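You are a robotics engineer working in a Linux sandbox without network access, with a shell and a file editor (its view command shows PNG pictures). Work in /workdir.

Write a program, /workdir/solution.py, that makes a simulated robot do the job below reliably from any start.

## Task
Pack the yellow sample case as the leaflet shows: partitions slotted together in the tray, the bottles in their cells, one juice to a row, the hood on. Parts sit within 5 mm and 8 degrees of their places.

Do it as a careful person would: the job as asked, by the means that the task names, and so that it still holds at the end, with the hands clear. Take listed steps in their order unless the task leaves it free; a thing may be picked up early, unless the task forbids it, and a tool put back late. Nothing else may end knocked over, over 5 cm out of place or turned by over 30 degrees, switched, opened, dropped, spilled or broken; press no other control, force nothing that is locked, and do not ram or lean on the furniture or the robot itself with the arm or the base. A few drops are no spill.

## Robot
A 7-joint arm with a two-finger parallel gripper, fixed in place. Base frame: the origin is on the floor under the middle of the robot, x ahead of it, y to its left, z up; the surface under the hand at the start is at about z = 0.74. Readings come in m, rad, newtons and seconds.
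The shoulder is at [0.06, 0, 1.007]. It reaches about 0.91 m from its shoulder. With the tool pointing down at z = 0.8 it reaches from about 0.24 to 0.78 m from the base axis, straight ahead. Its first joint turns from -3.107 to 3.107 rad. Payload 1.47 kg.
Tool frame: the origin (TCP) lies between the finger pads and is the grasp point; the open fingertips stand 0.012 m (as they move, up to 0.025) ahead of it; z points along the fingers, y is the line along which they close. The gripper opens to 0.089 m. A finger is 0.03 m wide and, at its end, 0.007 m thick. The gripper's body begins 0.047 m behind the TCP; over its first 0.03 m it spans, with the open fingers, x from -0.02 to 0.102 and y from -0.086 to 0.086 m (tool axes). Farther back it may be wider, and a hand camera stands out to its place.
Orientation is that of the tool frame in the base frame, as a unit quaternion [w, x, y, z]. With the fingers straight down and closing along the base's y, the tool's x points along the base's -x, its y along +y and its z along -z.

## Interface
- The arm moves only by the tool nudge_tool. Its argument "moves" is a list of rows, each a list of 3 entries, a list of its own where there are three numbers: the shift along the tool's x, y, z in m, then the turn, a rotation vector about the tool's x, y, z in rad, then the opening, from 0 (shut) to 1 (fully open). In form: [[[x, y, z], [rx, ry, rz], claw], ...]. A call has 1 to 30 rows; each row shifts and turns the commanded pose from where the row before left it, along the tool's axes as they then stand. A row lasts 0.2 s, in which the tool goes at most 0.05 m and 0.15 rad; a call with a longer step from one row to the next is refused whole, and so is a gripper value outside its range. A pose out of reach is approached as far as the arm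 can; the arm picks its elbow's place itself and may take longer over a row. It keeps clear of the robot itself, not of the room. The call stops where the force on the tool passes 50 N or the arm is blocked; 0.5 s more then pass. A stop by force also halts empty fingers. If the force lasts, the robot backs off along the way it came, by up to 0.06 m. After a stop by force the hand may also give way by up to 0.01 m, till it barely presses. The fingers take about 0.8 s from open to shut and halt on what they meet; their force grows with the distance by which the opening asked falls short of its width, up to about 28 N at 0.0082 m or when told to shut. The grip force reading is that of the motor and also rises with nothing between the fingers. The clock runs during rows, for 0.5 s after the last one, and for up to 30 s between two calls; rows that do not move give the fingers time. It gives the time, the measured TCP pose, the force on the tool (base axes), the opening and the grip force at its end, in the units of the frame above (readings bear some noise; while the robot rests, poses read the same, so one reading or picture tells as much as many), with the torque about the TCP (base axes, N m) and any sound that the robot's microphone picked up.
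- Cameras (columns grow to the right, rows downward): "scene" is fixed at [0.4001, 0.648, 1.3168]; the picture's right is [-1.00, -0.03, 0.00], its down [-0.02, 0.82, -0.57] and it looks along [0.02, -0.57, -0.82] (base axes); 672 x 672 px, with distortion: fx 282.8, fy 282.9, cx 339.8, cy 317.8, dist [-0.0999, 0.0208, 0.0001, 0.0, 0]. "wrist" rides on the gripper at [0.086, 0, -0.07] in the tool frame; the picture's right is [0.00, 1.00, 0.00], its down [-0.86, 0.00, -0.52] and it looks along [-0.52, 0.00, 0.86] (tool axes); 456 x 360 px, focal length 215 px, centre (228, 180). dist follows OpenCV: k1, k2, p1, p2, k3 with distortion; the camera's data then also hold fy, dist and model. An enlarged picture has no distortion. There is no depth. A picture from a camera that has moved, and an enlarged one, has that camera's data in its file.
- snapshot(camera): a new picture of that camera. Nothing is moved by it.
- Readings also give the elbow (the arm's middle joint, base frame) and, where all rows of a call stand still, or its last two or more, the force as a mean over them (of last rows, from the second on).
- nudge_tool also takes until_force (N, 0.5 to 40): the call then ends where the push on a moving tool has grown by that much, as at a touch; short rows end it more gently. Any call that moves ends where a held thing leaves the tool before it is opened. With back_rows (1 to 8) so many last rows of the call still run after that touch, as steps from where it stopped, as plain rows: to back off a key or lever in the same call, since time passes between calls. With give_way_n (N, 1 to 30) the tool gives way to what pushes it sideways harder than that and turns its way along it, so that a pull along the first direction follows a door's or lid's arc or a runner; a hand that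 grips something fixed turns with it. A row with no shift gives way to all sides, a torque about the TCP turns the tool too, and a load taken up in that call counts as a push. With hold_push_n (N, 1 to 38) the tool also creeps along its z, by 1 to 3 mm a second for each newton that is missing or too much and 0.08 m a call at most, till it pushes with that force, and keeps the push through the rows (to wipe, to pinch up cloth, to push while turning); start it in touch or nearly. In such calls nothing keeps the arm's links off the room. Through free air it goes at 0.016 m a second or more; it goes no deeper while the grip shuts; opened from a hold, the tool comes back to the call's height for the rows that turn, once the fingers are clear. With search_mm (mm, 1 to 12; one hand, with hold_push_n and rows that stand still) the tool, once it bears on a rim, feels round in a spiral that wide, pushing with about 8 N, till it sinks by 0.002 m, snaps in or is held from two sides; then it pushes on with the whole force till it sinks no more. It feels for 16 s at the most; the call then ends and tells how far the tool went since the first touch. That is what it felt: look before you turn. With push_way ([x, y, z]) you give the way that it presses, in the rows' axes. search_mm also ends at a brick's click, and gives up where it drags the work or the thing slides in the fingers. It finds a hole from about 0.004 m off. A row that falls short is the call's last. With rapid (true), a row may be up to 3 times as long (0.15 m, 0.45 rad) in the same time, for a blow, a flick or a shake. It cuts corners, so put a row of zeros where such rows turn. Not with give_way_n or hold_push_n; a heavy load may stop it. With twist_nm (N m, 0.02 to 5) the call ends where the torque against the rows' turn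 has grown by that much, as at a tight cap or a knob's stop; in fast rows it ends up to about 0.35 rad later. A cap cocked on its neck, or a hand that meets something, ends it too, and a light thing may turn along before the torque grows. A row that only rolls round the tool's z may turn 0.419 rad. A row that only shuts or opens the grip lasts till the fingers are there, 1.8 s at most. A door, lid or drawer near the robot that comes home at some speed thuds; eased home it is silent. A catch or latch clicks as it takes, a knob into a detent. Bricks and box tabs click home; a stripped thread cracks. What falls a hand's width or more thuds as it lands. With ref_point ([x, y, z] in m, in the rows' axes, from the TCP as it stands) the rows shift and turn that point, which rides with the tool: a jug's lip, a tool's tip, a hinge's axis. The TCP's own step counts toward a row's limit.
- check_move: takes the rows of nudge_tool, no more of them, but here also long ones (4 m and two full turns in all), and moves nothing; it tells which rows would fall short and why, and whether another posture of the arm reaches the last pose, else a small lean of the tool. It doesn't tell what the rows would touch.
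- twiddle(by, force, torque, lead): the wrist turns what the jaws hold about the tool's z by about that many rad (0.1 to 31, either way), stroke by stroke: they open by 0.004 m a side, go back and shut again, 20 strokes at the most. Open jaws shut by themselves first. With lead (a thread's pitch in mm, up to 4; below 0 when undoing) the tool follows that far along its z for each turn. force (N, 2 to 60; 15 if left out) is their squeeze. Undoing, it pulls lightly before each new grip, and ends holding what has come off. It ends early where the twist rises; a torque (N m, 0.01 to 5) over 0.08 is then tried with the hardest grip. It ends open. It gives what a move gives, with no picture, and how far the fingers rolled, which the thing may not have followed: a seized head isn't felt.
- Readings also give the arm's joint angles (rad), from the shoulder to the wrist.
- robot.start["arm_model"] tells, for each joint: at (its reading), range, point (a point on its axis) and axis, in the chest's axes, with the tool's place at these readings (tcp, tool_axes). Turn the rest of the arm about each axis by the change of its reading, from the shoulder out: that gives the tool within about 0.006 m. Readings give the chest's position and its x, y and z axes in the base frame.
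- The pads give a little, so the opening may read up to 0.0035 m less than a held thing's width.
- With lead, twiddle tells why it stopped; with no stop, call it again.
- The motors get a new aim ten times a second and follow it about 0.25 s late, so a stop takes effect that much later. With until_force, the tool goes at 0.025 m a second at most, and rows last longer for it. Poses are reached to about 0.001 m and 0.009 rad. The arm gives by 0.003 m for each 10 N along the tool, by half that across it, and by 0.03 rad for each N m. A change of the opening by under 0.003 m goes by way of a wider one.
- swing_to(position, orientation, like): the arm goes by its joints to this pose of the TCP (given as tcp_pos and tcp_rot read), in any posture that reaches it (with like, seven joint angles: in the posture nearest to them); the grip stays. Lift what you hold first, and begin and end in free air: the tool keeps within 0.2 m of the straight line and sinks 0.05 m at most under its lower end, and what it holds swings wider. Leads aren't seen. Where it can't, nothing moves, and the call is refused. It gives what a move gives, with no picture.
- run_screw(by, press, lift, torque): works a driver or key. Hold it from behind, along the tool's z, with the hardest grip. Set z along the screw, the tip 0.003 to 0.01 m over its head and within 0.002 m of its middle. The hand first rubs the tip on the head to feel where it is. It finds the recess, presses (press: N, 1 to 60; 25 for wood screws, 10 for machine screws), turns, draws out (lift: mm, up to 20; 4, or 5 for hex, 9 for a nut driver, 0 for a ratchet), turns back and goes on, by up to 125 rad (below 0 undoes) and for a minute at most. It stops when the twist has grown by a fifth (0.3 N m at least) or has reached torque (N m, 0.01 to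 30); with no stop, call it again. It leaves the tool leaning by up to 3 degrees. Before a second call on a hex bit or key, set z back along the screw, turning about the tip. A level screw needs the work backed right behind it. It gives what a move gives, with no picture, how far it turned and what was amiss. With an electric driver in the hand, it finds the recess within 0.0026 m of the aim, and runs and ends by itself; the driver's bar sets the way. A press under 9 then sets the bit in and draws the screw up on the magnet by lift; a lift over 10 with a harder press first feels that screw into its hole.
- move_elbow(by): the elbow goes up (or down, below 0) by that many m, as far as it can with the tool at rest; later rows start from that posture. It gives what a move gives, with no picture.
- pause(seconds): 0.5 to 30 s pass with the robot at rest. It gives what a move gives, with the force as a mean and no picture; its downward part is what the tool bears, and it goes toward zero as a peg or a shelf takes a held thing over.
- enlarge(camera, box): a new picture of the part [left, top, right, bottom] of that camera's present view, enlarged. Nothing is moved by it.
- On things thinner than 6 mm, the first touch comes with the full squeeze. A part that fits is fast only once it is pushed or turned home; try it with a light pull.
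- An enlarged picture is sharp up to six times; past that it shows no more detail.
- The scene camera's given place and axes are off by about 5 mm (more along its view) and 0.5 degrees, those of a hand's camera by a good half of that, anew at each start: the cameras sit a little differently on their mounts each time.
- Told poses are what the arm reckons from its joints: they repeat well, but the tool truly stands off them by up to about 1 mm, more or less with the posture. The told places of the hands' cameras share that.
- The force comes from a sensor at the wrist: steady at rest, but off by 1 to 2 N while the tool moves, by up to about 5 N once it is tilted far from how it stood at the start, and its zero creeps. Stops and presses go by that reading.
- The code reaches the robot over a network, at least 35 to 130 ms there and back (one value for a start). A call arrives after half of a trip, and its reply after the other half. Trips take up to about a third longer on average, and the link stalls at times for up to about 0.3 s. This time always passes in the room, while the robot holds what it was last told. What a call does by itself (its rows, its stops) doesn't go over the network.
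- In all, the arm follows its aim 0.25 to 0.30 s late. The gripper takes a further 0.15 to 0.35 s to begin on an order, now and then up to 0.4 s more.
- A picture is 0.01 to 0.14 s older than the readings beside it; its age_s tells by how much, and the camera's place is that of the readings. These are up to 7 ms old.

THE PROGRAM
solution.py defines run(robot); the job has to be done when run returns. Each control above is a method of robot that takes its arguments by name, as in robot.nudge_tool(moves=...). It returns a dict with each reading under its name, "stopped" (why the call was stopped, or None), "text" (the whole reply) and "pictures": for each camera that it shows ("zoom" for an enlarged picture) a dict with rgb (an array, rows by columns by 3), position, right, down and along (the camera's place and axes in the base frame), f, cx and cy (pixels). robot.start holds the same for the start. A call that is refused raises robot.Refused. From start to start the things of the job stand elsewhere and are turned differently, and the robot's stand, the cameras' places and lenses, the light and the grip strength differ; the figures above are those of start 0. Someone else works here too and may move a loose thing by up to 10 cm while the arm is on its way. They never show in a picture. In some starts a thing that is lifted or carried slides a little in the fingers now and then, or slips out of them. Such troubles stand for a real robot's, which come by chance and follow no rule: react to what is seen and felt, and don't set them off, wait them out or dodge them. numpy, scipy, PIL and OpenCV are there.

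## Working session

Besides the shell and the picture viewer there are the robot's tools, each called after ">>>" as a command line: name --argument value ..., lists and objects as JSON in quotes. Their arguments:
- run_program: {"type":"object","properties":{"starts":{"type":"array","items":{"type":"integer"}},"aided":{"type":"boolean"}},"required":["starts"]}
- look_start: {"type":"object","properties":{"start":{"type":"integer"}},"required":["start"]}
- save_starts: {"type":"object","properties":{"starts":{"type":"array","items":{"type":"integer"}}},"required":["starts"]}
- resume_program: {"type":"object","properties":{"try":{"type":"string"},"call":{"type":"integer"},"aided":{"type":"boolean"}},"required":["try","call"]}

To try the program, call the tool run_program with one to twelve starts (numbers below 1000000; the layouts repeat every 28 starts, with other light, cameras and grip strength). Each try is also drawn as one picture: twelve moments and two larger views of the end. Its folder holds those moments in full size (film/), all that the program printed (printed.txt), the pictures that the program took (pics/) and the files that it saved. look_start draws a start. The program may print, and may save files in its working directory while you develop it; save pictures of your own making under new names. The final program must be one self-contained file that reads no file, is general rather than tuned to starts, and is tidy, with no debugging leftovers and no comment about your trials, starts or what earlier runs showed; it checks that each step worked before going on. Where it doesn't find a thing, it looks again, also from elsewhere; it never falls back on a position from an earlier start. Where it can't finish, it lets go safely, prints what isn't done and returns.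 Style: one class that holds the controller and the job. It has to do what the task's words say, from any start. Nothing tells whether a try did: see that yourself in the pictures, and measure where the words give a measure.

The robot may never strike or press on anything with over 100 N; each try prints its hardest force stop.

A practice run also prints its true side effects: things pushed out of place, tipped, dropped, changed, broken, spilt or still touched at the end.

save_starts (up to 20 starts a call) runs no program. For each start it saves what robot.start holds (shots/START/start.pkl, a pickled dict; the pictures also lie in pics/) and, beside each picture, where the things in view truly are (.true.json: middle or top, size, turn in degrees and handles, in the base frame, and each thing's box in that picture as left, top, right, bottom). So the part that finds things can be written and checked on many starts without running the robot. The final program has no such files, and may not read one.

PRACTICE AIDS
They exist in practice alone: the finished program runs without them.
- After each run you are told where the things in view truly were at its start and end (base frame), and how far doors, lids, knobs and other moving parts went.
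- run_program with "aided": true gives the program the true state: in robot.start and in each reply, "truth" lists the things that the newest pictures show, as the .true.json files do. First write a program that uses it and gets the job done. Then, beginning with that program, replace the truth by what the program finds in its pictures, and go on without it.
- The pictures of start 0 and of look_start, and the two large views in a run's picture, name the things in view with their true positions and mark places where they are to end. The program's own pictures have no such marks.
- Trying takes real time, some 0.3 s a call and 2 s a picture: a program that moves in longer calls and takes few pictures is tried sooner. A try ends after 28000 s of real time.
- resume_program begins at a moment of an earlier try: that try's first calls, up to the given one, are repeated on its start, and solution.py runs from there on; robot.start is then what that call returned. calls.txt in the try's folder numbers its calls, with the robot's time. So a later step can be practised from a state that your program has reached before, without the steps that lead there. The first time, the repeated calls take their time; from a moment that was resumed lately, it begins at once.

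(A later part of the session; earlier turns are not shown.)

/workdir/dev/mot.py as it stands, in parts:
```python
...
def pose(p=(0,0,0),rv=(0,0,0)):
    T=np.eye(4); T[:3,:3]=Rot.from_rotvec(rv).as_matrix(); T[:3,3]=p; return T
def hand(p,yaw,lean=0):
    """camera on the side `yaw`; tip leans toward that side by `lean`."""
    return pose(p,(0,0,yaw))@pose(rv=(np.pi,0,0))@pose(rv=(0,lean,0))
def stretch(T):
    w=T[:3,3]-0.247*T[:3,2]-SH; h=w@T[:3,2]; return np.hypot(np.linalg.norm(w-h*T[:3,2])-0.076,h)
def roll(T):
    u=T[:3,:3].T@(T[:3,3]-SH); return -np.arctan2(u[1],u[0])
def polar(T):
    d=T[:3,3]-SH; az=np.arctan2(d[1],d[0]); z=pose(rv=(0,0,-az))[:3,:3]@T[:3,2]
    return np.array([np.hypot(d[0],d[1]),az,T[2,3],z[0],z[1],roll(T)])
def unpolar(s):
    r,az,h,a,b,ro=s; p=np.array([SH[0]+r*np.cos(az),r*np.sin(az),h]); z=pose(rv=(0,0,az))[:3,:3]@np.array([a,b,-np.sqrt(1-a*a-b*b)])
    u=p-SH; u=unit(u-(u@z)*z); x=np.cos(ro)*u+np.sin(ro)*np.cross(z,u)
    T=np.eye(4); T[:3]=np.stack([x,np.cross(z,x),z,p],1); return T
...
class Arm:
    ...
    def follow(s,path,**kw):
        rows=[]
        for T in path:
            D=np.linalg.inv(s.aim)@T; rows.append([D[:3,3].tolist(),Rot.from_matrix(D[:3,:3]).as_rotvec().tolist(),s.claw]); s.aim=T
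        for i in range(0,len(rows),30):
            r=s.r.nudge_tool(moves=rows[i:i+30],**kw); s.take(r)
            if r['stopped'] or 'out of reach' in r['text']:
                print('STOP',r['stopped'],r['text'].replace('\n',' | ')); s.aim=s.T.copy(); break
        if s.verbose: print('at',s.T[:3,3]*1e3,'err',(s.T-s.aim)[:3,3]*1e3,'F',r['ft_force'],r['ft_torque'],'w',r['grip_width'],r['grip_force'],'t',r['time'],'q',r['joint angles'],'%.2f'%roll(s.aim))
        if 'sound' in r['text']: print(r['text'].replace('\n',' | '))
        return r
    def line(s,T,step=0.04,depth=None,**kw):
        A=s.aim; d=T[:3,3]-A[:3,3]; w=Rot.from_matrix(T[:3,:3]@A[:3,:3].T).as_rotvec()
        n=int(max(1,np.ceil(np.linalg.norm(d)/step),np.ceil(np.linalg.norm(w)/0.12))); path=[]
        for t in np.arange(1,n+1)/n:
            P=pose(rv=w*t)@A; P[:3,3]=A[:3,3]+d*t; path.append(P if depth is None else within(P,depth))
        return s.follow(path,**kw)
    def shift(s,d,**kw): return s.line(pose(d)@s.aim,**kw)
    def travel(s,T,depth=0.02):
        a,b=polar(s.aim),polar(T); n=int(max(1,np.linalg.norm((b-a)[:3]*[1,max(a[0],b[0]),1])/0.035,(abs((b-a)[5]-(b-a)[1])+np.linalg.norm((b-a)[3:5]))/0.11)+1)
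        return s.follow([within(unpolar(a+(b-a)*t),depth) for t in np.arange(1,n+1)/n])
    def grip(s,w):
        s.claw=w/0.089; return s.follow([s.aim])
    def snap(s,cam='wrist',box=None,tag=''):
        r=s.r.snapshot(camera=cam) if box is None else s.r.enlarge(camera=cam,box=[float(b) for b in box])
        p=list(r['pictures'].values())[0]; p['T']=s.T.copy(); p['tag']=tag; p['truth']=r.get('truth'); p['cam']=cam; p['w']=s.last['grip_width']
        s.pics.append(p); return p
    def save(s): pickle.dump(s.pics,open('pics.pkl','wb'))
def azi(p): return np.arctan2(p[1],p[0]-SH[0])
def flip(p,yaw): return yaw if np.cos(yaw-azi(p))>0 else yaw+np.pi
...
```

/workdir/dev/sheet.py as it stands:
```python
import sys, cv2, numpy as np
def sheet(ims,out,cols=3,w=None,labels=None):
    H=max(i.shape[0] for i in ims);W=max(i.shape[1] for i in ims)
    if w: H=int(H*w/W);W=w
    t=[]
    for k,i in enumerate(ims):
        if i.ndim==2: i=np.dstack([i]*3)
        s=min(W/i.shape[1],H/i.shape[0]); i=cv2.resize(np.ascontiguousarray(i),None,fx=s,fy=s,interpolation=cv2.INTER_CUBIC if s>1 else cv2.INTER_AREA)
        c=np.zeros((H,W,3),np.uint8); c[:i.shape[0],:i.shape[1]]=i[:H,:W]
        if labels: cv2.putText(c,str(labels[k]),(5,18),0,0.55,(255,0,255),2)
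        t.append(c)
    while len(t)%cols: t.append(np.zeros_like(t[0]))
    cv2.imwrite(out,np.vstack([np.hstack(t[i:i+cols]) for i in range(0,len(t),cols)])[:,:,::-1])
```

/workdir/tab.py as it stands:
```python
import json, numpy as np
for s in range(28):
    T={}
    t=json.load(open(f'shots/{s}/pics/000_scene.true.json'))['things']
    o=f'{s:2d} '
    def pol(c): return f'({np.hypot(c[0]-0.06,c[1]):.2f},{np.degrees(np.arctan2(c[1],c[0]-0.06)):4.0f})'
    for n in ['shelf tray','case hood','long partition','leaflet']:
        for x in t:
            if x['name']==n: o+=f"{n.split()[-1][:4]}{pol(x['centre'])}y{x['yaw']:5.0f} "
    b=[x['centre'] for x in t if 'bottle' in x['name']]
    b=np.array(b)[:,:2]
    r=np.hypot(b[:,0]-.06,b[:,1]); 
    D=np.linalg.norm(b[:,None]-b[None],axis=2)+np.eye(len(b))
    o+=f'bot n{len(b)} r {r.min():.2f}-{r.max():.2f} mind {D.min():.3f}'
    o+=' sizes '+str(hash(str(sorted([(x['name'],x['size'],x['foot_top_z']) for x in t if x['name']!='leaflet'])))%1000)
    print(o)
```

View /workdir/start0/pics/000_scene.png

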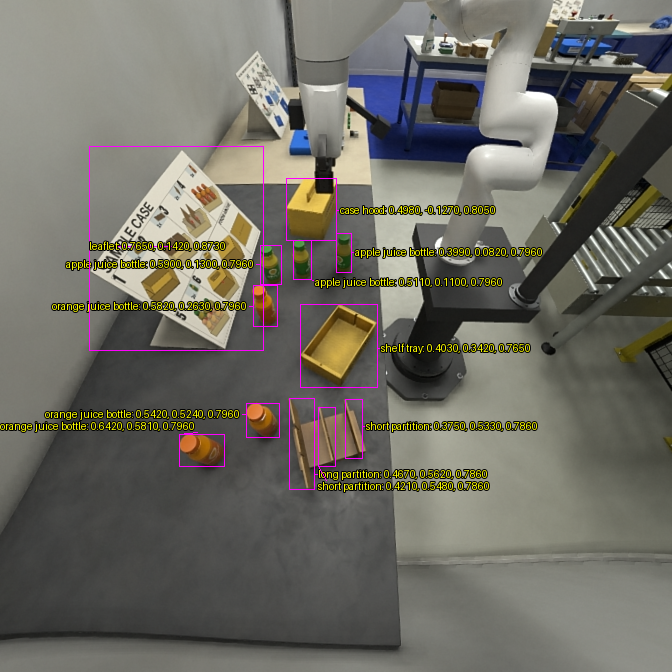

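```bash
cd /workdir; cat > /tmp/a.py <<'E'
import sys; sys.path.insert(0,'dev')
from sheet import *; import pickle, json
P=pickle.load(open('runs/008_start3/pics.pkl','rb'))
sheet([P[i]['rgb'] for i in (0,1,9,10,11,12,13,14,15,16,17,18,19,20,21,22)],'/tmp/s.png',4,labels=[0,1,9,10,11,12,13,14,15,16,17,18,19,20,21,22])
print(json.dumps(P[9]['truth'])[:3000])
print([k for k in P[9]])
E
python /tmp/a.py; cat shots/0/pics/000_scene.true.json | head -c 1500; python tab.py | head -60
```

```text
[{"name": "shelf tray", "centre": [0.458, 0.208, 0.765], "size": [0.158, 0.1, 0.05], "yaw": -179.0, "tilt": 0, "foot_top_z": [0.74, 0.79]}, {"name": "long partition", "centre": [0.47, 0.419, 0.786], "size": [0.15, 0.003, 0.08], "yaw": -81.0, "tilt": 2, "foot_top_z": [0.746, 0.826]}, {"name": "short partition", "centre": [0.375, 0.404, 0.786], "size": [0.092, 0.003, 0.08], "yaw": -81.0, "tilt": 2, "foot_top_z": [0.746, 0.826]}, {"name": "short partition", "centre": [0.423, 0.412, 0.786], "size": [0.092, 0.003, 0.08], "yaw": -81.0, "tilt": 2, "foot_top_z": [0.746, 0.826]}, {"name": "orange juice bottle", "centre": [0.599, 0.371, 0.796], "size": [0.042, 0.042, 0.112], "yaw": 64.0, "tilt": 0, "foot_top_z": [0.74, 0.852]}, {"name": "orange juice bottle", "centre": [0.614, 0.173, 0.796], "size": [0.042, 0.042, 0.112], "yaw": -7.0, "tilt": 0, "foot_top_z": [0.74, 0.852]}, {"name": "orange juice bottle", "centre": [0.492, 0.302, 0.796], "size": [0.042, 0.042, 0.112], "yaw": 94.0, "tilt": 0, "foot_top_z": [0.74, 0.852]}, {"name": "apple juice bottle", "centre": [0.58, 0.078, 0.796], "size": [0.042, 0.042, 0.112], "yaw": -84.0, "tilt": 0, "foot_top_z": [0.74, 0.852]}, {"name": "apple juice bottle", "centre": [0.336, 0.093, 0.796], "size": [0.042, 0.042, 0.112], "yaw": -54.0, "tilt": 0, "foot_top_z":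 [0.74, 0.852]}, {"name": "apple juice bottle", "centre": [0.486, 0.058, 0.796], "size": [0.042, 0.042, 0.112], "yaw": -79.0, "tilt": 0, "foot_top_z": [0.74, 0.852]}, {"name": "case hood", "centre": [0.431, -0.138, 0.805], "size": [0.167, 0.108, 0.131], "yaw": 42.0, "tilt": 0, "foot_top_z": [0.74, 0.871]}, {"name": "partition holder", "centre": [0.421, 0.411, 0.752], "size": [0.08, 0.124, 0.024], "yaw": -81.0, "tilt": 0, "foot_top_z": [0.74, 0.764]}]
['position', 'right', 'down', 'along', 'f', 'cx', 'cy', 'age_s', 'rgb', 'tcp', 'R', 'tag', 'truth', 'cam', 'w']
{"time_s": 0.0, "things": [{"name": "shelf tray", "centre": [0.403, 0.342, 0.765], "size": [0.158, 0.1, 0.05], "yaw": 60.0, "tilt": 0, "foot_top_z": [0.74, 0.79], "box": [300, 304, 377, 387]}, {"name": "long partition", "centre": [0.467, 0.562, 0.786], "size": [0.15, 0.003, 0.08], "yaw": -73.0, "tilt": 2, "foot_top_z": [0.746, 0.826], "box": [289, 398, 314, 489]}, {"name": "short partition", "centre": [0.375, 0.533, 0.786], "size": [0.092, 0.003, 0.08], "yaw": -73.0, "tilt": 2, "foot_top_z": [0.746, 0.826], "box": [345, 399, 362, 458]}, {"name": "short partition", "centre": [0.421, 0.548, 0.786], "size": [0.092, 0.003, 0.08], "yaw": -73.0, "tilt": 2, "foot_top_z": [0.746, 0.826], "box": [318, 407, 335, 466]}, {"name": "orange juice bottle", "centre": [0.642, 0.581, 0.796], "size": [0.042, 0.042, 0.112], "yaw": 164.0, "tilt": 0, "foot_top_z": [0.74, 0.852], "box": [179, 434, 224, 466]}, {"name": "orange juice bottle", "centre": [0.582, 0.263, 0.796], "size": [0.042, 0.042, 0.112], "yaw": 8.0, "tilt": 0, "foot_top_z": [0.74, 0.852], "box": [253, 285, 277, 326]}, {"name": "orange juice bottle", "centre": [0.542, 0.524, 0.796], "size": [0.042, 0.042, 0.112], "yaw": -170.0, "tilt": 0, "foot_top_z": [0.74, 0.852], "box":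 [246, 403, 279, 437]}, {"name": "apple juice bottle", "centre": [0.399, 0.082, 0.796], "size": [0.042, 0.042, 0.112], "yaw": -124.0, "tilt": 0, "foot_top_z": [0.74, 0.852], "box": [336, 233, 351, 272]}, {"name": "apple juice bottle", "centre": [0.59, 0.13, 0.796],  0 tray(0.48,  45)y   60 hood(0.46, -16)y   78 part(0.69,  54)y  -73 leaf(0.72,  11)y  -91 bot n6 r 0.35-0.82 mind 0.081 sizes 827
 1 tray(0.58,  60)y  -52 hood(0.60,  27)y   -4 part(0.77,  82)y  -43 bot n6 r 0.46-0.72 mind 0.077 sizes 827
 2 tray(0.55,  65)y  -42 hood(0.60,  29)y  121 part(0.79,  85)y  -34 bot n6 r 0.36-0.64 mind 0.111 sizes 827
 3 tray(0.45,  28)y -179 hood(0.40, -20)y   42 part(0.59,  46)y  -81 leaf(0.75,  10)y -105 bot n6 r 0.29-0.65 mind 0.096 sizes 827
 4 tray(0.56,  59)y   46 hood(0.43,  21)y  -46 part(0.73,  91)y  -28 bot n6 r 0.37-0.61 mind 0.077 sizes 827
 5 tray(0.58,  63)y  -39 hood(0.48,  19)y -166 part(0.71,  88)y  -56 bot n6 r 0.41-0.69 mind 0.070 sizes 827
 6 tray(0.38,  22)y  -81 hood(0.46, -28)y  -74 part(0.62,  45)y -106 leaf(0.70,  15)y  -91 bot n6 r 0.40-0.68 mind 0.106 sizes 706
 7 tray(0.42,  53)y  129 hood(0.51,  23)y   92 part(0.64,  85)y  -60 bot n6 r 0.47-0.73 mind 0.086 sizes 827
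 8 tray(0.55,  31)y -124 hood(0.39, -17)y  -32 part(0.72,  53)y  -86 leaf(0.71,  14)y  -83 bot n6 r 0.32-0.78 mind 0.094 sizes 706
 9 tray(0.56,  75)y  133 hood(0.56,  29)y  103 part(0.66,  92)y  -33 bot n6 r 0.41-0.77 mind 0.120 sizes 706
10 tray(0.57,  25)y  179 hood(0.47, -28)y -105 part(0.66,  44)y -112 leaf(0.79,  15)y  -86 bot n6 r 0.35-0.57 mind 0.079 sizes 827
11 tray(0.51,  61)y   69 hood(0.60,  33)y   38 part(0.67,  83)y  -18 bot n6 r 0.40-0.74 mind 0.085 sizes 827
12 tray(0.50,  55)y  -46 hood(0.51,  18)y  -86 part(0.65,  85)y  -45 leaf(0.77,  47)y  -33 bot n6 r 0.37-0.72 mind 0.107 sizes 827
13 tray(0.63,  60)y  -35 hood(0.67,  18)y  -98 part(0.79,  77)y  -23 bot n6 r 0.45-0.73 mind 0.153 sizes 827
14 tray(0.43,  18)y    9 hood(0.47, -12)y  -98 part(0.58,  45)y -109 bot n6 r 0.30-0.65 mind 0.129 sizes 827
15 tray(0.68,  65)y  151 hood(0.60,  35)y -131 part(0.70,  86)y  -62 bot n6 r 0.47-0.80 mind 0.069 sizes 827
16 tray(0.57,  60)y  -91 hood(0.66,  29)y  -29 part(0.72,  86)y  -27 bot n6 r 0.47-0.78 mind 0.095 sizes 706
17 tray(0.50,  61)y  157 hood(0.55,  19)y -147 part(0.73,  84)y  -51 leaf(0.79,  47)y  -55 bot n6 r 0.39-0.65 mind 0.125 sizes 706
18 tray(0.48,  19)y  -85 hood(0.57, -20)y   70 part(0.57,  46)y  -87 leaf(0.74,  13)y -100 bot n6 r 0.31-0.76 mind 0.105 sizes 827
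19 tray(0.57,  51)y  -54 hood(0.59,  17)y  175 part(0.68,  81)y  -37 leaf(0.83,  42)y  -45 bot n6 r 0.41-0.70 mind 0.138 sizes 827
20 tray(0.68,  73)y  -52 hood(0.64,  21)y  133 part(0.64,  85)y  -35 bot n6 r 0.38-0.56 mind 0.100 sizes 827
21 tray(0.49,  16)y -180 hood(0.54, -12)y  -64 part(0.69,  38)y -118 bot n6 r 0.38-0.74 mind 0.093 sizes 706
22 tray(0.60,  76)y   53 hood(0.61,  34)y  -81 part(0.73,  87)y  -58 bot n6 r 0.46-0.76 mind 0.070 sizes 706
23 tray(0.56,  25)y   51 hood(0.49,  -5)y  178 part(0.70,  51)y  -53 bot n6 r 0.34-0.78 mind 0.085 sizes 827
24 tray(0.43,  52)y   46 hood(0.64,   8)y  -88 part(0.49,  73)y  -45 bot n6 r 0.34-0.67 mind 0.080 sizes 827
25 tray(0.46,  23)y  146 hood(0.50, -12)y  -99 part(0.78,  43)y  -81 bot n6 r 0.33-0.67 mind 0.131 sizes 827
26 tray(0.60,  57)y  113 hood(0.47,  11)y  -30 part(0.73,  82)y  -50 bot n6 r 0.41-0.65 mind 0.079 sizes 827
27 tray(0.67,  68)y  -67 hood(0.61,  41)y -149 part(0.71,  87)y  -51 bot n6 r 0.39-0.56 mind 0.066 sizes 827
```

View /tmp/s.png

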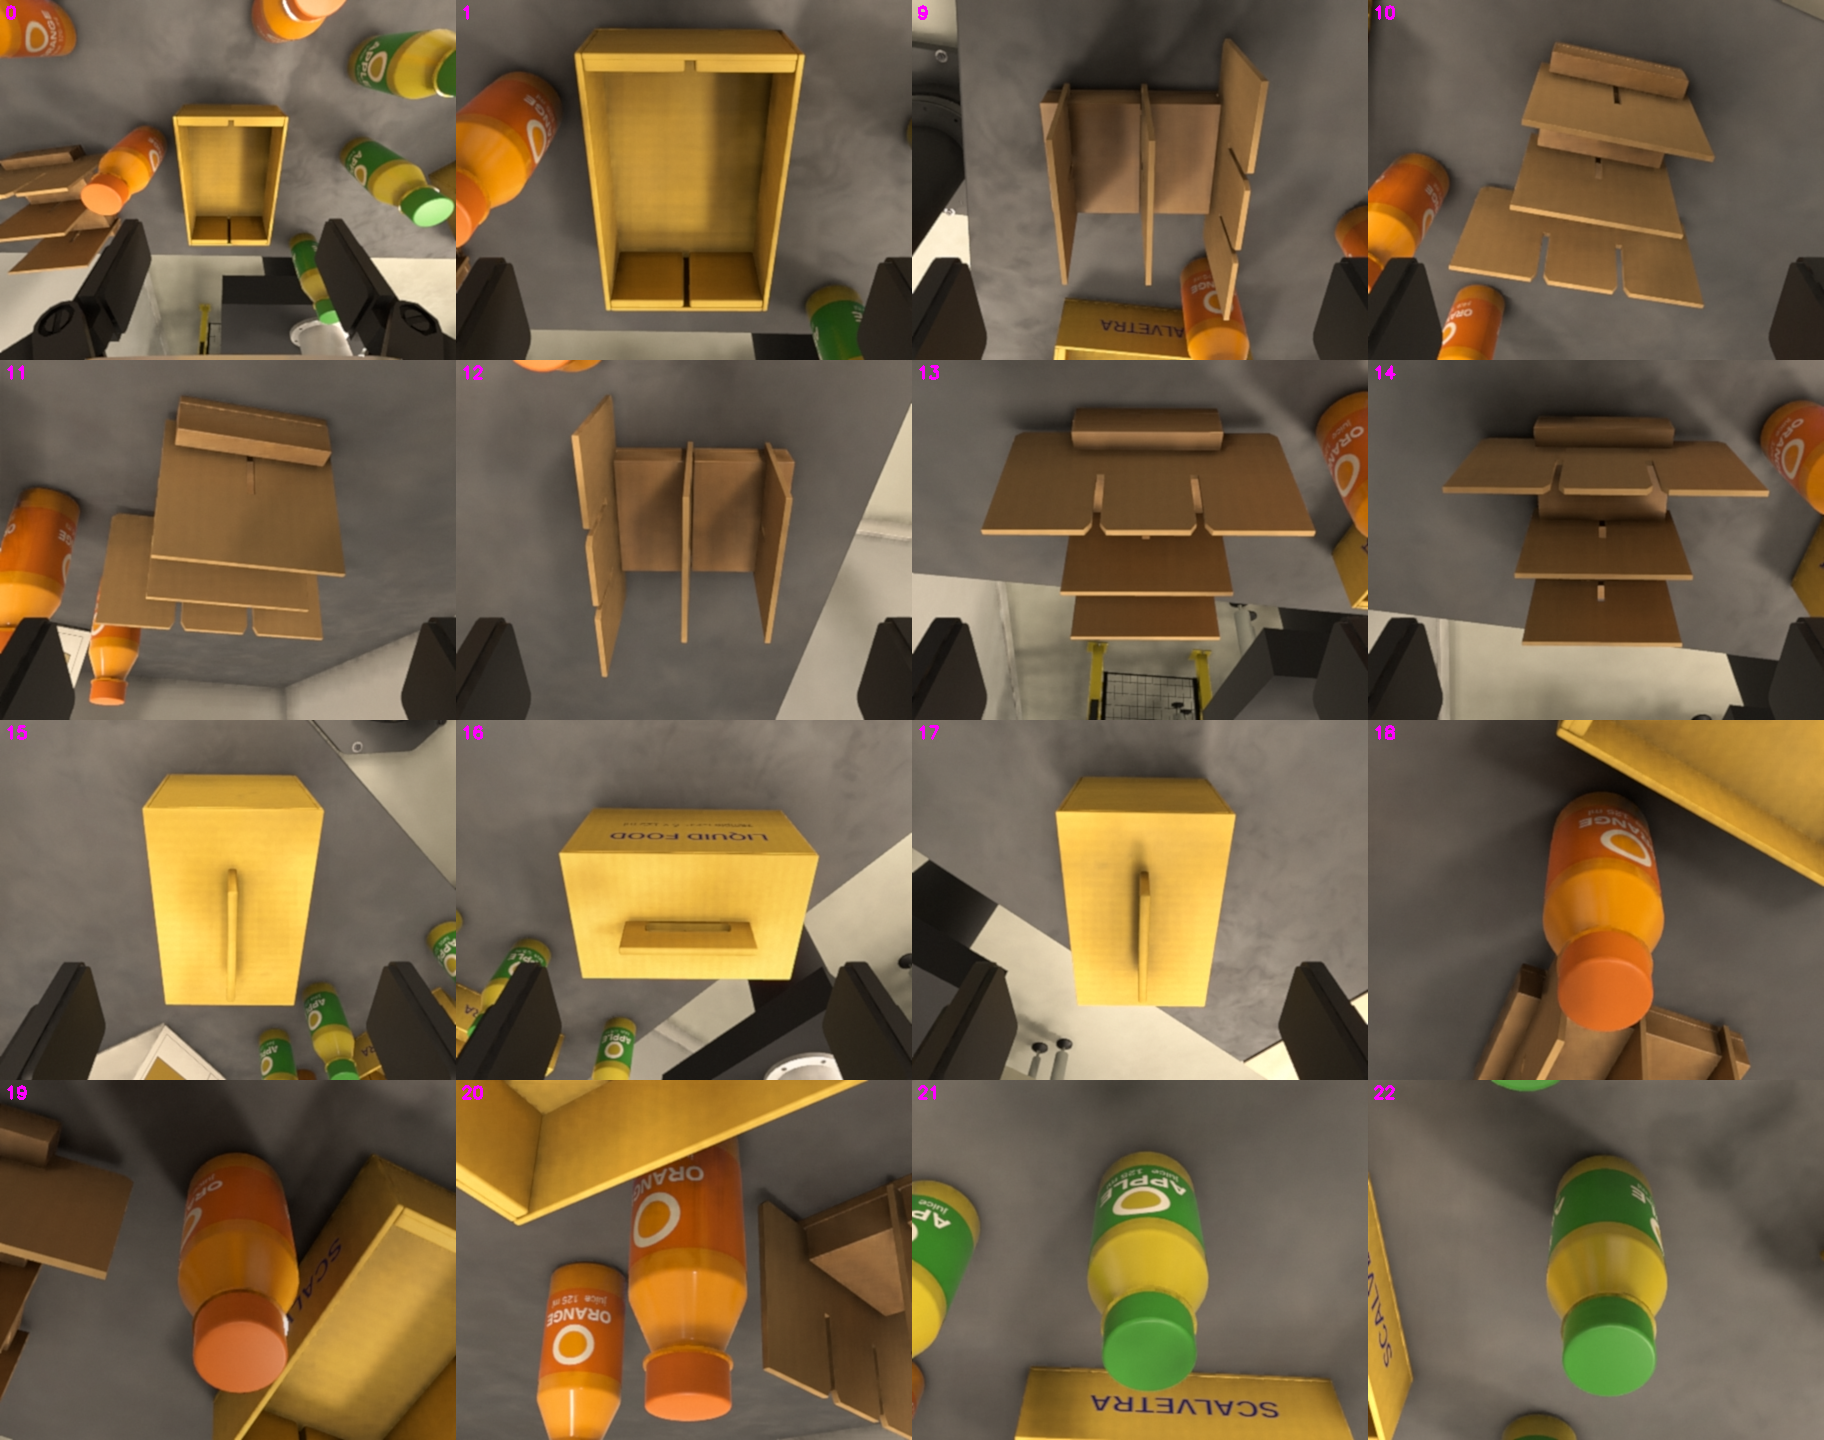

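```bash
cd /workdir; cat > dev/e7.py <<'E'
class A2(Arm):
    known=[]; held=None; rel=None; phase=''; n=0
    def take(s,r):
        Arm.take(s,r); s.see(r)
    def see(s,r):
        tr=r.get('truth') or []
        for name in set(t['name'] for t in tr):
            new=[t for t in tr if t['name']==name]; old=[k for k in s.known if k['name']==name]
            pairs=sorted([(np.linalg.norm(np.subtract(t['centre'],(s.T@np.r_[s.rel,1])[:3] if k is s.held else k['centre'])),i,j) for i,t in enumerate(new) for j,k in enumerate(old)])
            ui,uj=set(),set()
            for d,i,j in pairs:
                if i in ui or j in uj: continue
                if d>0.11 and len(old)<{'short partition':2,'orange juice bottle':3,'apple juice bottle':3}.get(name,1): continue
                ui.add(i); uj.add(j); t,k=new[i],old[j]
                if k is s.held:
                    rel=s.T[:3,:3].T@(t['centre']-s.T[:3,3])
                    if np.linalg.norm(rel-s.rel)>0.002 or abs(t['tilt']-k['tilt'])>2 and abs(s.T[2,2]-s.z22)<1e-3:
                        print('SLIP',s.phase,name,'t',r.get('time'),'rel',s.rel*1e3,'->',rel*1e3,'tilt',k['tilt'],t['tilt'],'tcp',s.T[:3,3]*1e3,'w',s.last['grip_width'],s.last['grip_force']); s.rel=rel
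                    s.z22=s.T[2,2]
                elif d>0.004 and not s.phase.startswith(('drag','grip')): print('MOVED',s.phase,name,'t',r.get('time'),k['centre'],k['yaw'],'->',t['centre'],t['yaw'],t['tilt'],'tcp',s.T[:3,3]*1e3)
                k.update(t)
            for i,t in enumerate(new):
                if i not in ui: s.known.append(dict(t))
    def follow(s,path,**kw):
        for i in range(0,len(path),6):
            r=Arm.follow(s,path[i:i+6],**kw)
            if r['stopped']: break
        return r
    def look(s,cam='wrist',box=None,tag=''):
        p=s.snap(cam,box,tag); s.see(p); return p
    def all(s,name): return [k for k in s.known if k['name']==name]
    def hold(s,k): s.held=k; s.rel=s.T[:3,:3].T@(k['centre']-s.T[:3,3]); s.z22=s.T[2,2]
def reachable(p,yaw,top=0.035):
    for lean in np.radians(np.arange(0,45,2)):
        if stretch(hand(np.add(p,[0,0,top]),yaw,lean))<0.638: return lean
    return None
def run(robot):
    A2.known=[]; a=A2(robot)
    a.travel(unpolar(np.r_[polar(a.aim)[:5],np.clip(roll(a.aim),-1.5,1.5)])); a.take(robot.move_elbow(by=0.1)); a.aim=a.T.copy()
    def over(T): 
        H=T.copy(); H[2,3]=1.0; return H
    def fetch(k,z,w,off=0.0,free=False):
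        a.phase='go '+k['name']; a.grip(w)
        def plan():
            c=np.array(k['centre']); y=azi(c) if free else flip(c,np.radians(k['yaw'])); p=np.r_[c[:2]-off*np.array([np.cos(y),np.sin(y)]),z]
            lean=reachable(p,y); return None if lean is None else hand(p,y,lean)
        for i in range(3):
            G=plan()
            if G is None: print('unreachable',k); return None
            a.travel(over(G)); a.line(pose([0,0,0.06])@G,depth=0.02); a.look(tag='pre '+k['name'])
            G2=plan()
            if G2 is not None and np.linalg.norm(G2-G)<0.003: break
            a.line(over(a.aim),depth=0.02)
        a.phase='down '+k['name']; a.line(G,step=0.015,until_force=8); a.phase='grip'; a.grip(0); a.hold(k); a.phase='lift'
        print('got',k['name'],'rel',a.rel*1e3,'w',a.last['grip_width'],a.last['grip_force'],'t',a.last['time'])
        a.shift([0,0,0.035],step=0.012); a.line(over(a.aim),depth=0.02); a.phase='carry'
        return G
    def put(k,G,centre,yaw,rim,search):
        lean=np.arcsin(np.clip(np.linalg.norm(G[:2,2]),0,1))
        def plan():
            c,y=centre(); y=flip(c,y); H=hand((0,0,0),y,lean); H[:3,3]=c-H[:3,:3]@a.rel; return H
        a.travel(over(plan())); a.look(tag='over'); H=plan(); a.line(pose([0,0,rim+0.006])@H,depth=0.08); a.look(tag='hover '+k['name']); H=plan()
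        if a.last['grip_width']<0.001: print('LOST',k); a.held=None; a.look('scene',tag='lost'); a.line(over(a.aim),depth=0.02); return False
        a.phase='insert'
        for dx,dy,dw in search:
            Hs=H@pose([dx*1e-3,dy*1e-3,0],[0,0,np.radians(dw)]); a.line(pose([0,0,rim+0.003])@Hs); f0=np.array(a.follow([a.aim]*2)['ft_force']); a.line(pose([0,0,rim-0.0025])@Hs,step=0.002); f=np.array(a.follow([a.aim]*2)['ft_force'])-f0
            print(' try',dx,dy,dw,'F',f,np.array(a.last['ft_torque'])*100)
            if f[2]<1.2: break
            a.line(pose([0,0,rim+0.003])@a.aim@np.linalg.inv(pose([0,0,0])) if False else pose([0,0,0.0055])@a.aim)
        r=a.line(pose([0,0,0.002])@Hs,step=0.005,until_force=6); f=np.array(a.follow([a.aim]*2)['ft_force'])-f0
        print('put',k['name'],k['centre'],k['yaw'],k['tilt'],'F',f,'left',(a.T[2,3]-Hs[2,3])*1e3)
        a.held=None; a.phase='grip'; a.grip(a.last['grip_width']+0.008); a.phase='up'; a.shift([0,0,0.03],step=0.015); a.look(tag='after'); a.line(over(a.aim),depth=0.02); return True
    a.look('scene')
    for az in (0,0.6,1.2): a.phase='survey'; a.travel(unpolar([0.5,az,1.15,0.45,0,0])); a.look(tag='survey')
    tray=a.all('shelf tray')[0]
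    def at(x,y,z,turn=0):
        def f():
            w=np.radians(tray['yaw']); return np.r_[np.array(tray['centre'][:2])+x*np.array([np.cos(w),np.sin(w)])+y*np.array([-np.sin(w),np.cos(w)]),z],w+turn
        return f
    S=[(0,0,0),(0,1,0),(0,-1,0),(0,0,.6),(0,0,-.6),(0,1,.6),(0,-1,.6),(0,1,-.6),(0,-1,-.6)]; S2=[(0,0,0),(1,0,0),(-1,0,0),(0,1,0),(0,-1,0),(2,0,0),(-2,0,0)]
    try:
        k=a.all('long partition')[0]; G=fetch(k,0.829,0.018)
        if G is not None: put(k,G,at(0,0,0.783),0,0.047,S)
        for k,x in zip(a.all('short partition'),(-0.0235,0.0235)):
            G=fetch(k,0.829,0.018,0.023)
            if G is not None: put(k,G,at(x,0,0.783,np.pi/2),0,0.047,S2)
        for name,y in (('orange juice bottle',0.0243),('apple juice bottle',-0.0243)):
            for k,x in zip(a.all(name),(-0.0475,0,0.0475)):
                G=fetch(k,0.858,0.05,free=True)
                if G is not None: put(k,G,at(x,y,0.799),0,0.080,S2)
        k=a.all('case hood')[0]; G=fetch(k,0.872,0.025)
        if G is not None: put(k,G,at(0,0,0.823),0,0.033,S2)
    finally: a.save()
    print('leaflet',a.all('leaflet'),'t',a.last['time'])
E
cat dev/mot.py dev/e7.py > solution.py
```

```text
(no output)
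```

>>> run_program --starts '[3]' --aided true

```text
start 3: the program ran to its end; ended at 314 s after 265 calls; force stops 0; side effects: none; picture: runs/013_start3/film.png
truly, at the start (base frame, m): shelf tray middle [0.458, 0.208, 0.765], turned -179.0 degrees; long partition middle [0.47, 0.419, 0.786], turned -81.0 degrees; short partition middle [0.375, 0.404, 0.786], turned -81.0 degrees; short partition middle [0.423, 0.412, 0.786], turned -81.0 degrees; orange juice bottle middle [0.599, 0.371, 0.796], turned 64.0 degrees; orange juice bottle middle [0.614, 0.173, 0.796], turned -7.0 degrees; orange juice bottle middle [0.492, 0.302, 0.796], turned 94.0 degrees; apple juice bottle middle [0.58, 0.078, 0.796], turned -84.0 degrees; apple juice bottle middle [0.336, 0.093, 0.796], turned -54.0 degrees; apple juice bottle middle [0.486, 0.058, 0.796], turned -79.0 degrees; case hood middle [0.431, -0.138, 0.805], turned 42.0 degrees; leaflet middle [0.8, 0.13, 0.873], turned -105.0 degrees
truly, at the end (base frame, m): shelf tray middle [0.456, 0.201, 0.765], turned 179.0 degrees; case hood middle [0.456, 0.201, 0.824], turned -1.0 degrees; partition holder middle [0.418, 0.411, 0.752], turned -81.0 degrees; leaflet middle [0.8, 0.13, 0.873], turned -105.0 degrees
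got long partition rel [ 1.  -0.2 42.3] w 0.0028 24.8 t 30.4
 try 0 0 0 F [ 0.4  0.4 -0.3] [-7.  4.  0.]
put long partition [0.456, 0.207, 0.785] -179.0 0 F [ 0.1  0.  -0.1] left 2.09992900745426
got short partition rel [24.6 -0.3 43.5] w 0.0028 24.9 t 65.4
 try 0 0 0 F [-0.3 -0.2  0.2] [1. 0. 0.]
put short partition [0.479, 0.207, 0.786] -89.0 0 F [0.  0.3 0.2] left 2.931457085588507
got short partition rel [23.2 -0.2 43.4] w 0.0028 25.0 t 93.8
 try 0 0 0 F [0.1 0.  0.2] [-3.  3. -1.]
put short partition [0.432, 0.206, 0.786] -89.0 0 F [-0.1  0.1  0. ] left 3.529819559545344
got orange juice bottle rel [ 1.5 -0.6 62.8] w 0.0276 27.4 t 122.5
 try 0 0 0 F [0.1 0.1 0. ] [-5.  3.  0.]
put orange juice bottle [0.503, 0.182, 0.803] 30.0 0 F [0.1 0.1 0. ] left 3.9061358581509165
got orange juice bottle rel [ 0.6 -1.1 63.5] w 0.0276 27.9 t 151.4
 try 0 0 0 F [ 0.1 -0.2 -0.5] [-6.  5.  0.]
put orange juice bottle [0.455, 0.175, 0.804] -26.0 0 F [ 0.1 -0.1 -0.3] left 4.803598269916165
got orange juice bottle rel [ 1.3 -1.  64.2] w 0.0279 27.7 t 179.4
 try 0 0 0 F [-0.1  0.   0.1] [-3.  6.  0.]
put orange juice bottle [0.407, 0.176, 0.805] 59.0 0 F [ 0.  -0.1 -0.2] left 5.707830229051636
got apple juice bottle rel [ 0.9 -1.2 65.3] w 0.0279 27.8 t 208.3
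 try 0 0 0 F [ 0.   0.  -0.1] [-1.  6.  0.]
put apple juice bottle [0.503, 0.223, 0.805] -93.0 0 F [ 0.2  0.3 -0.3] left 5.609123042854658
got apple juice bottle rel [ 1.1 -1.1 66.2] w 0.0279 27.4 t 236.7
 try 0 0 0 F [ 0.   0.2 -0.3] [-4. 10. -1.]
put apple juice bottle [0.456, 0.224, 0.805] -73.0 1 F [ 0.  -0.1 -0.4] left 6.608193531485673
got apple juice bottle rel [ 0.2 -0.2 67.1] w 0.0279 28.5 t 265.1
 try 0 0 0 F [0.  0.2 0.3] [-4.  9. -1.]
put apple juice bottle [0.408, 0.226, 0.807] -88.0 0 F [-0.1  0.  -0.1] left 7.600481296783035
got case hood rel [-0.3  0.3 71.4] w 0.0059 27.1 t 295.9
 try 0 0 0 F [-0.1  0.1  0.1] [-5.  8. -1.]
put case hood [0.456, 0.201, 0.829] -1.0 0 F [0.  0.2 0.1] left 7.400230844553213
leaflet [{'name': 'leaflet', 'centre': [0.8, 0.13, 0.873], 'size': [0.42, 0.193, 0.265], 'yaw': -105.0, 'tilt': 0, 'foot_top_z': [0.74, 1.005]}] t 313.5
```

View /workdir/runs/013_start3/film.png

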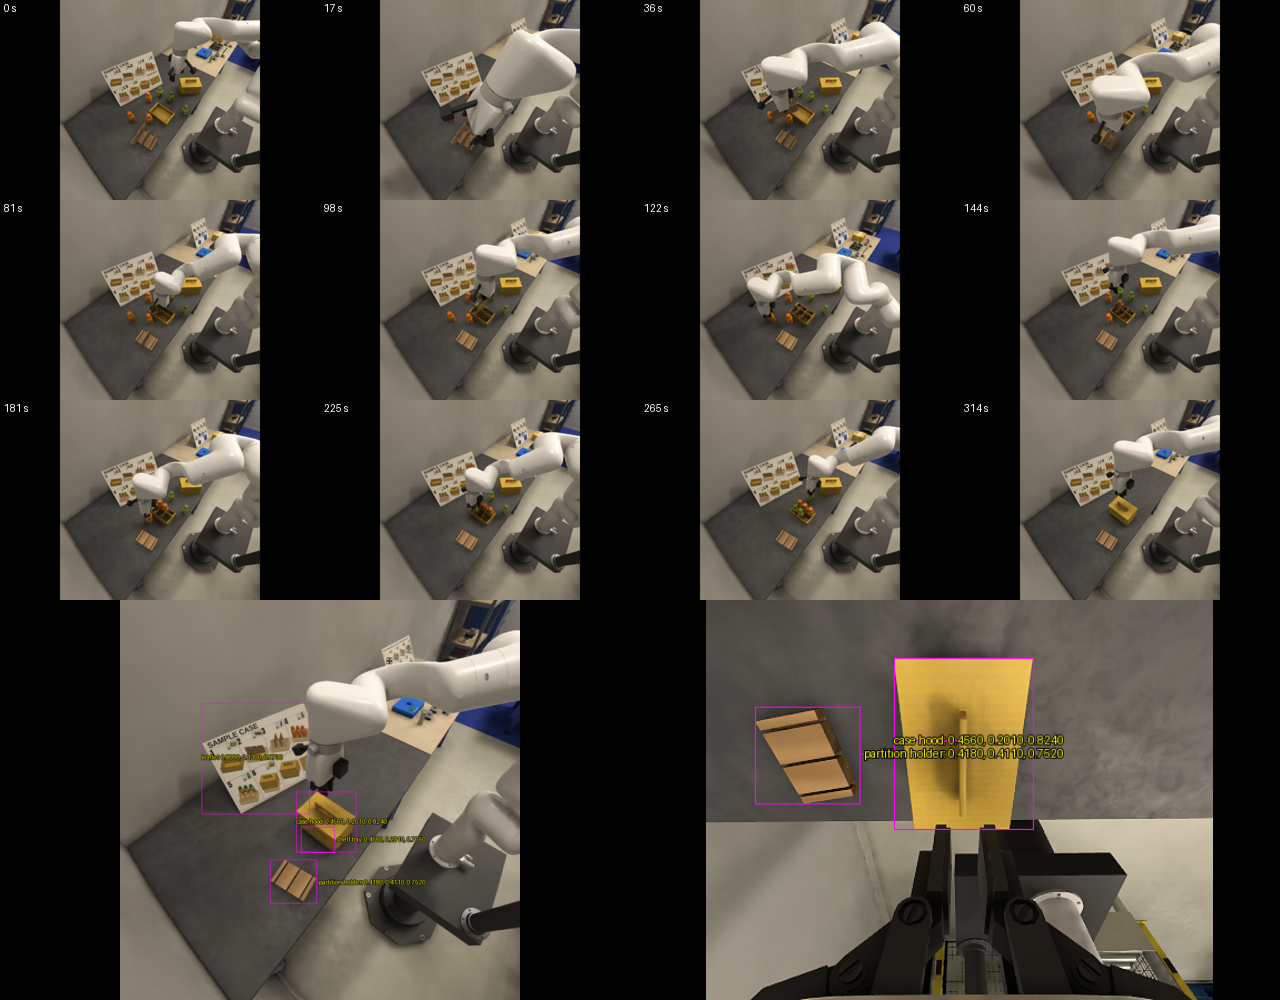

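```bash
cd /workdir; python - <<'E'
import re
s=open('dev/e7.py').read()
s=s.replace("            if r['stopped']: break\n        return r","            if r['stopped']: break\n        if abs(r['ft_force'][2])<2 and np.abs(s.aim-s.T).max()>0.0012: s.aim=s.T.copy()\n        return r")
s=s.replace("            print(' try',","            if f[2]>1.2: print(' try',")
s=s.replace("        print('got',","        if 0: print('got',").replace("        print('put',","        if k['tilt']>1 or f[2]>1: print('put',")
open('dev/e7.py','w').write(s)
E
cat dev/mot.py dev/e7.py > solution.py
```

```text
(no output)
```

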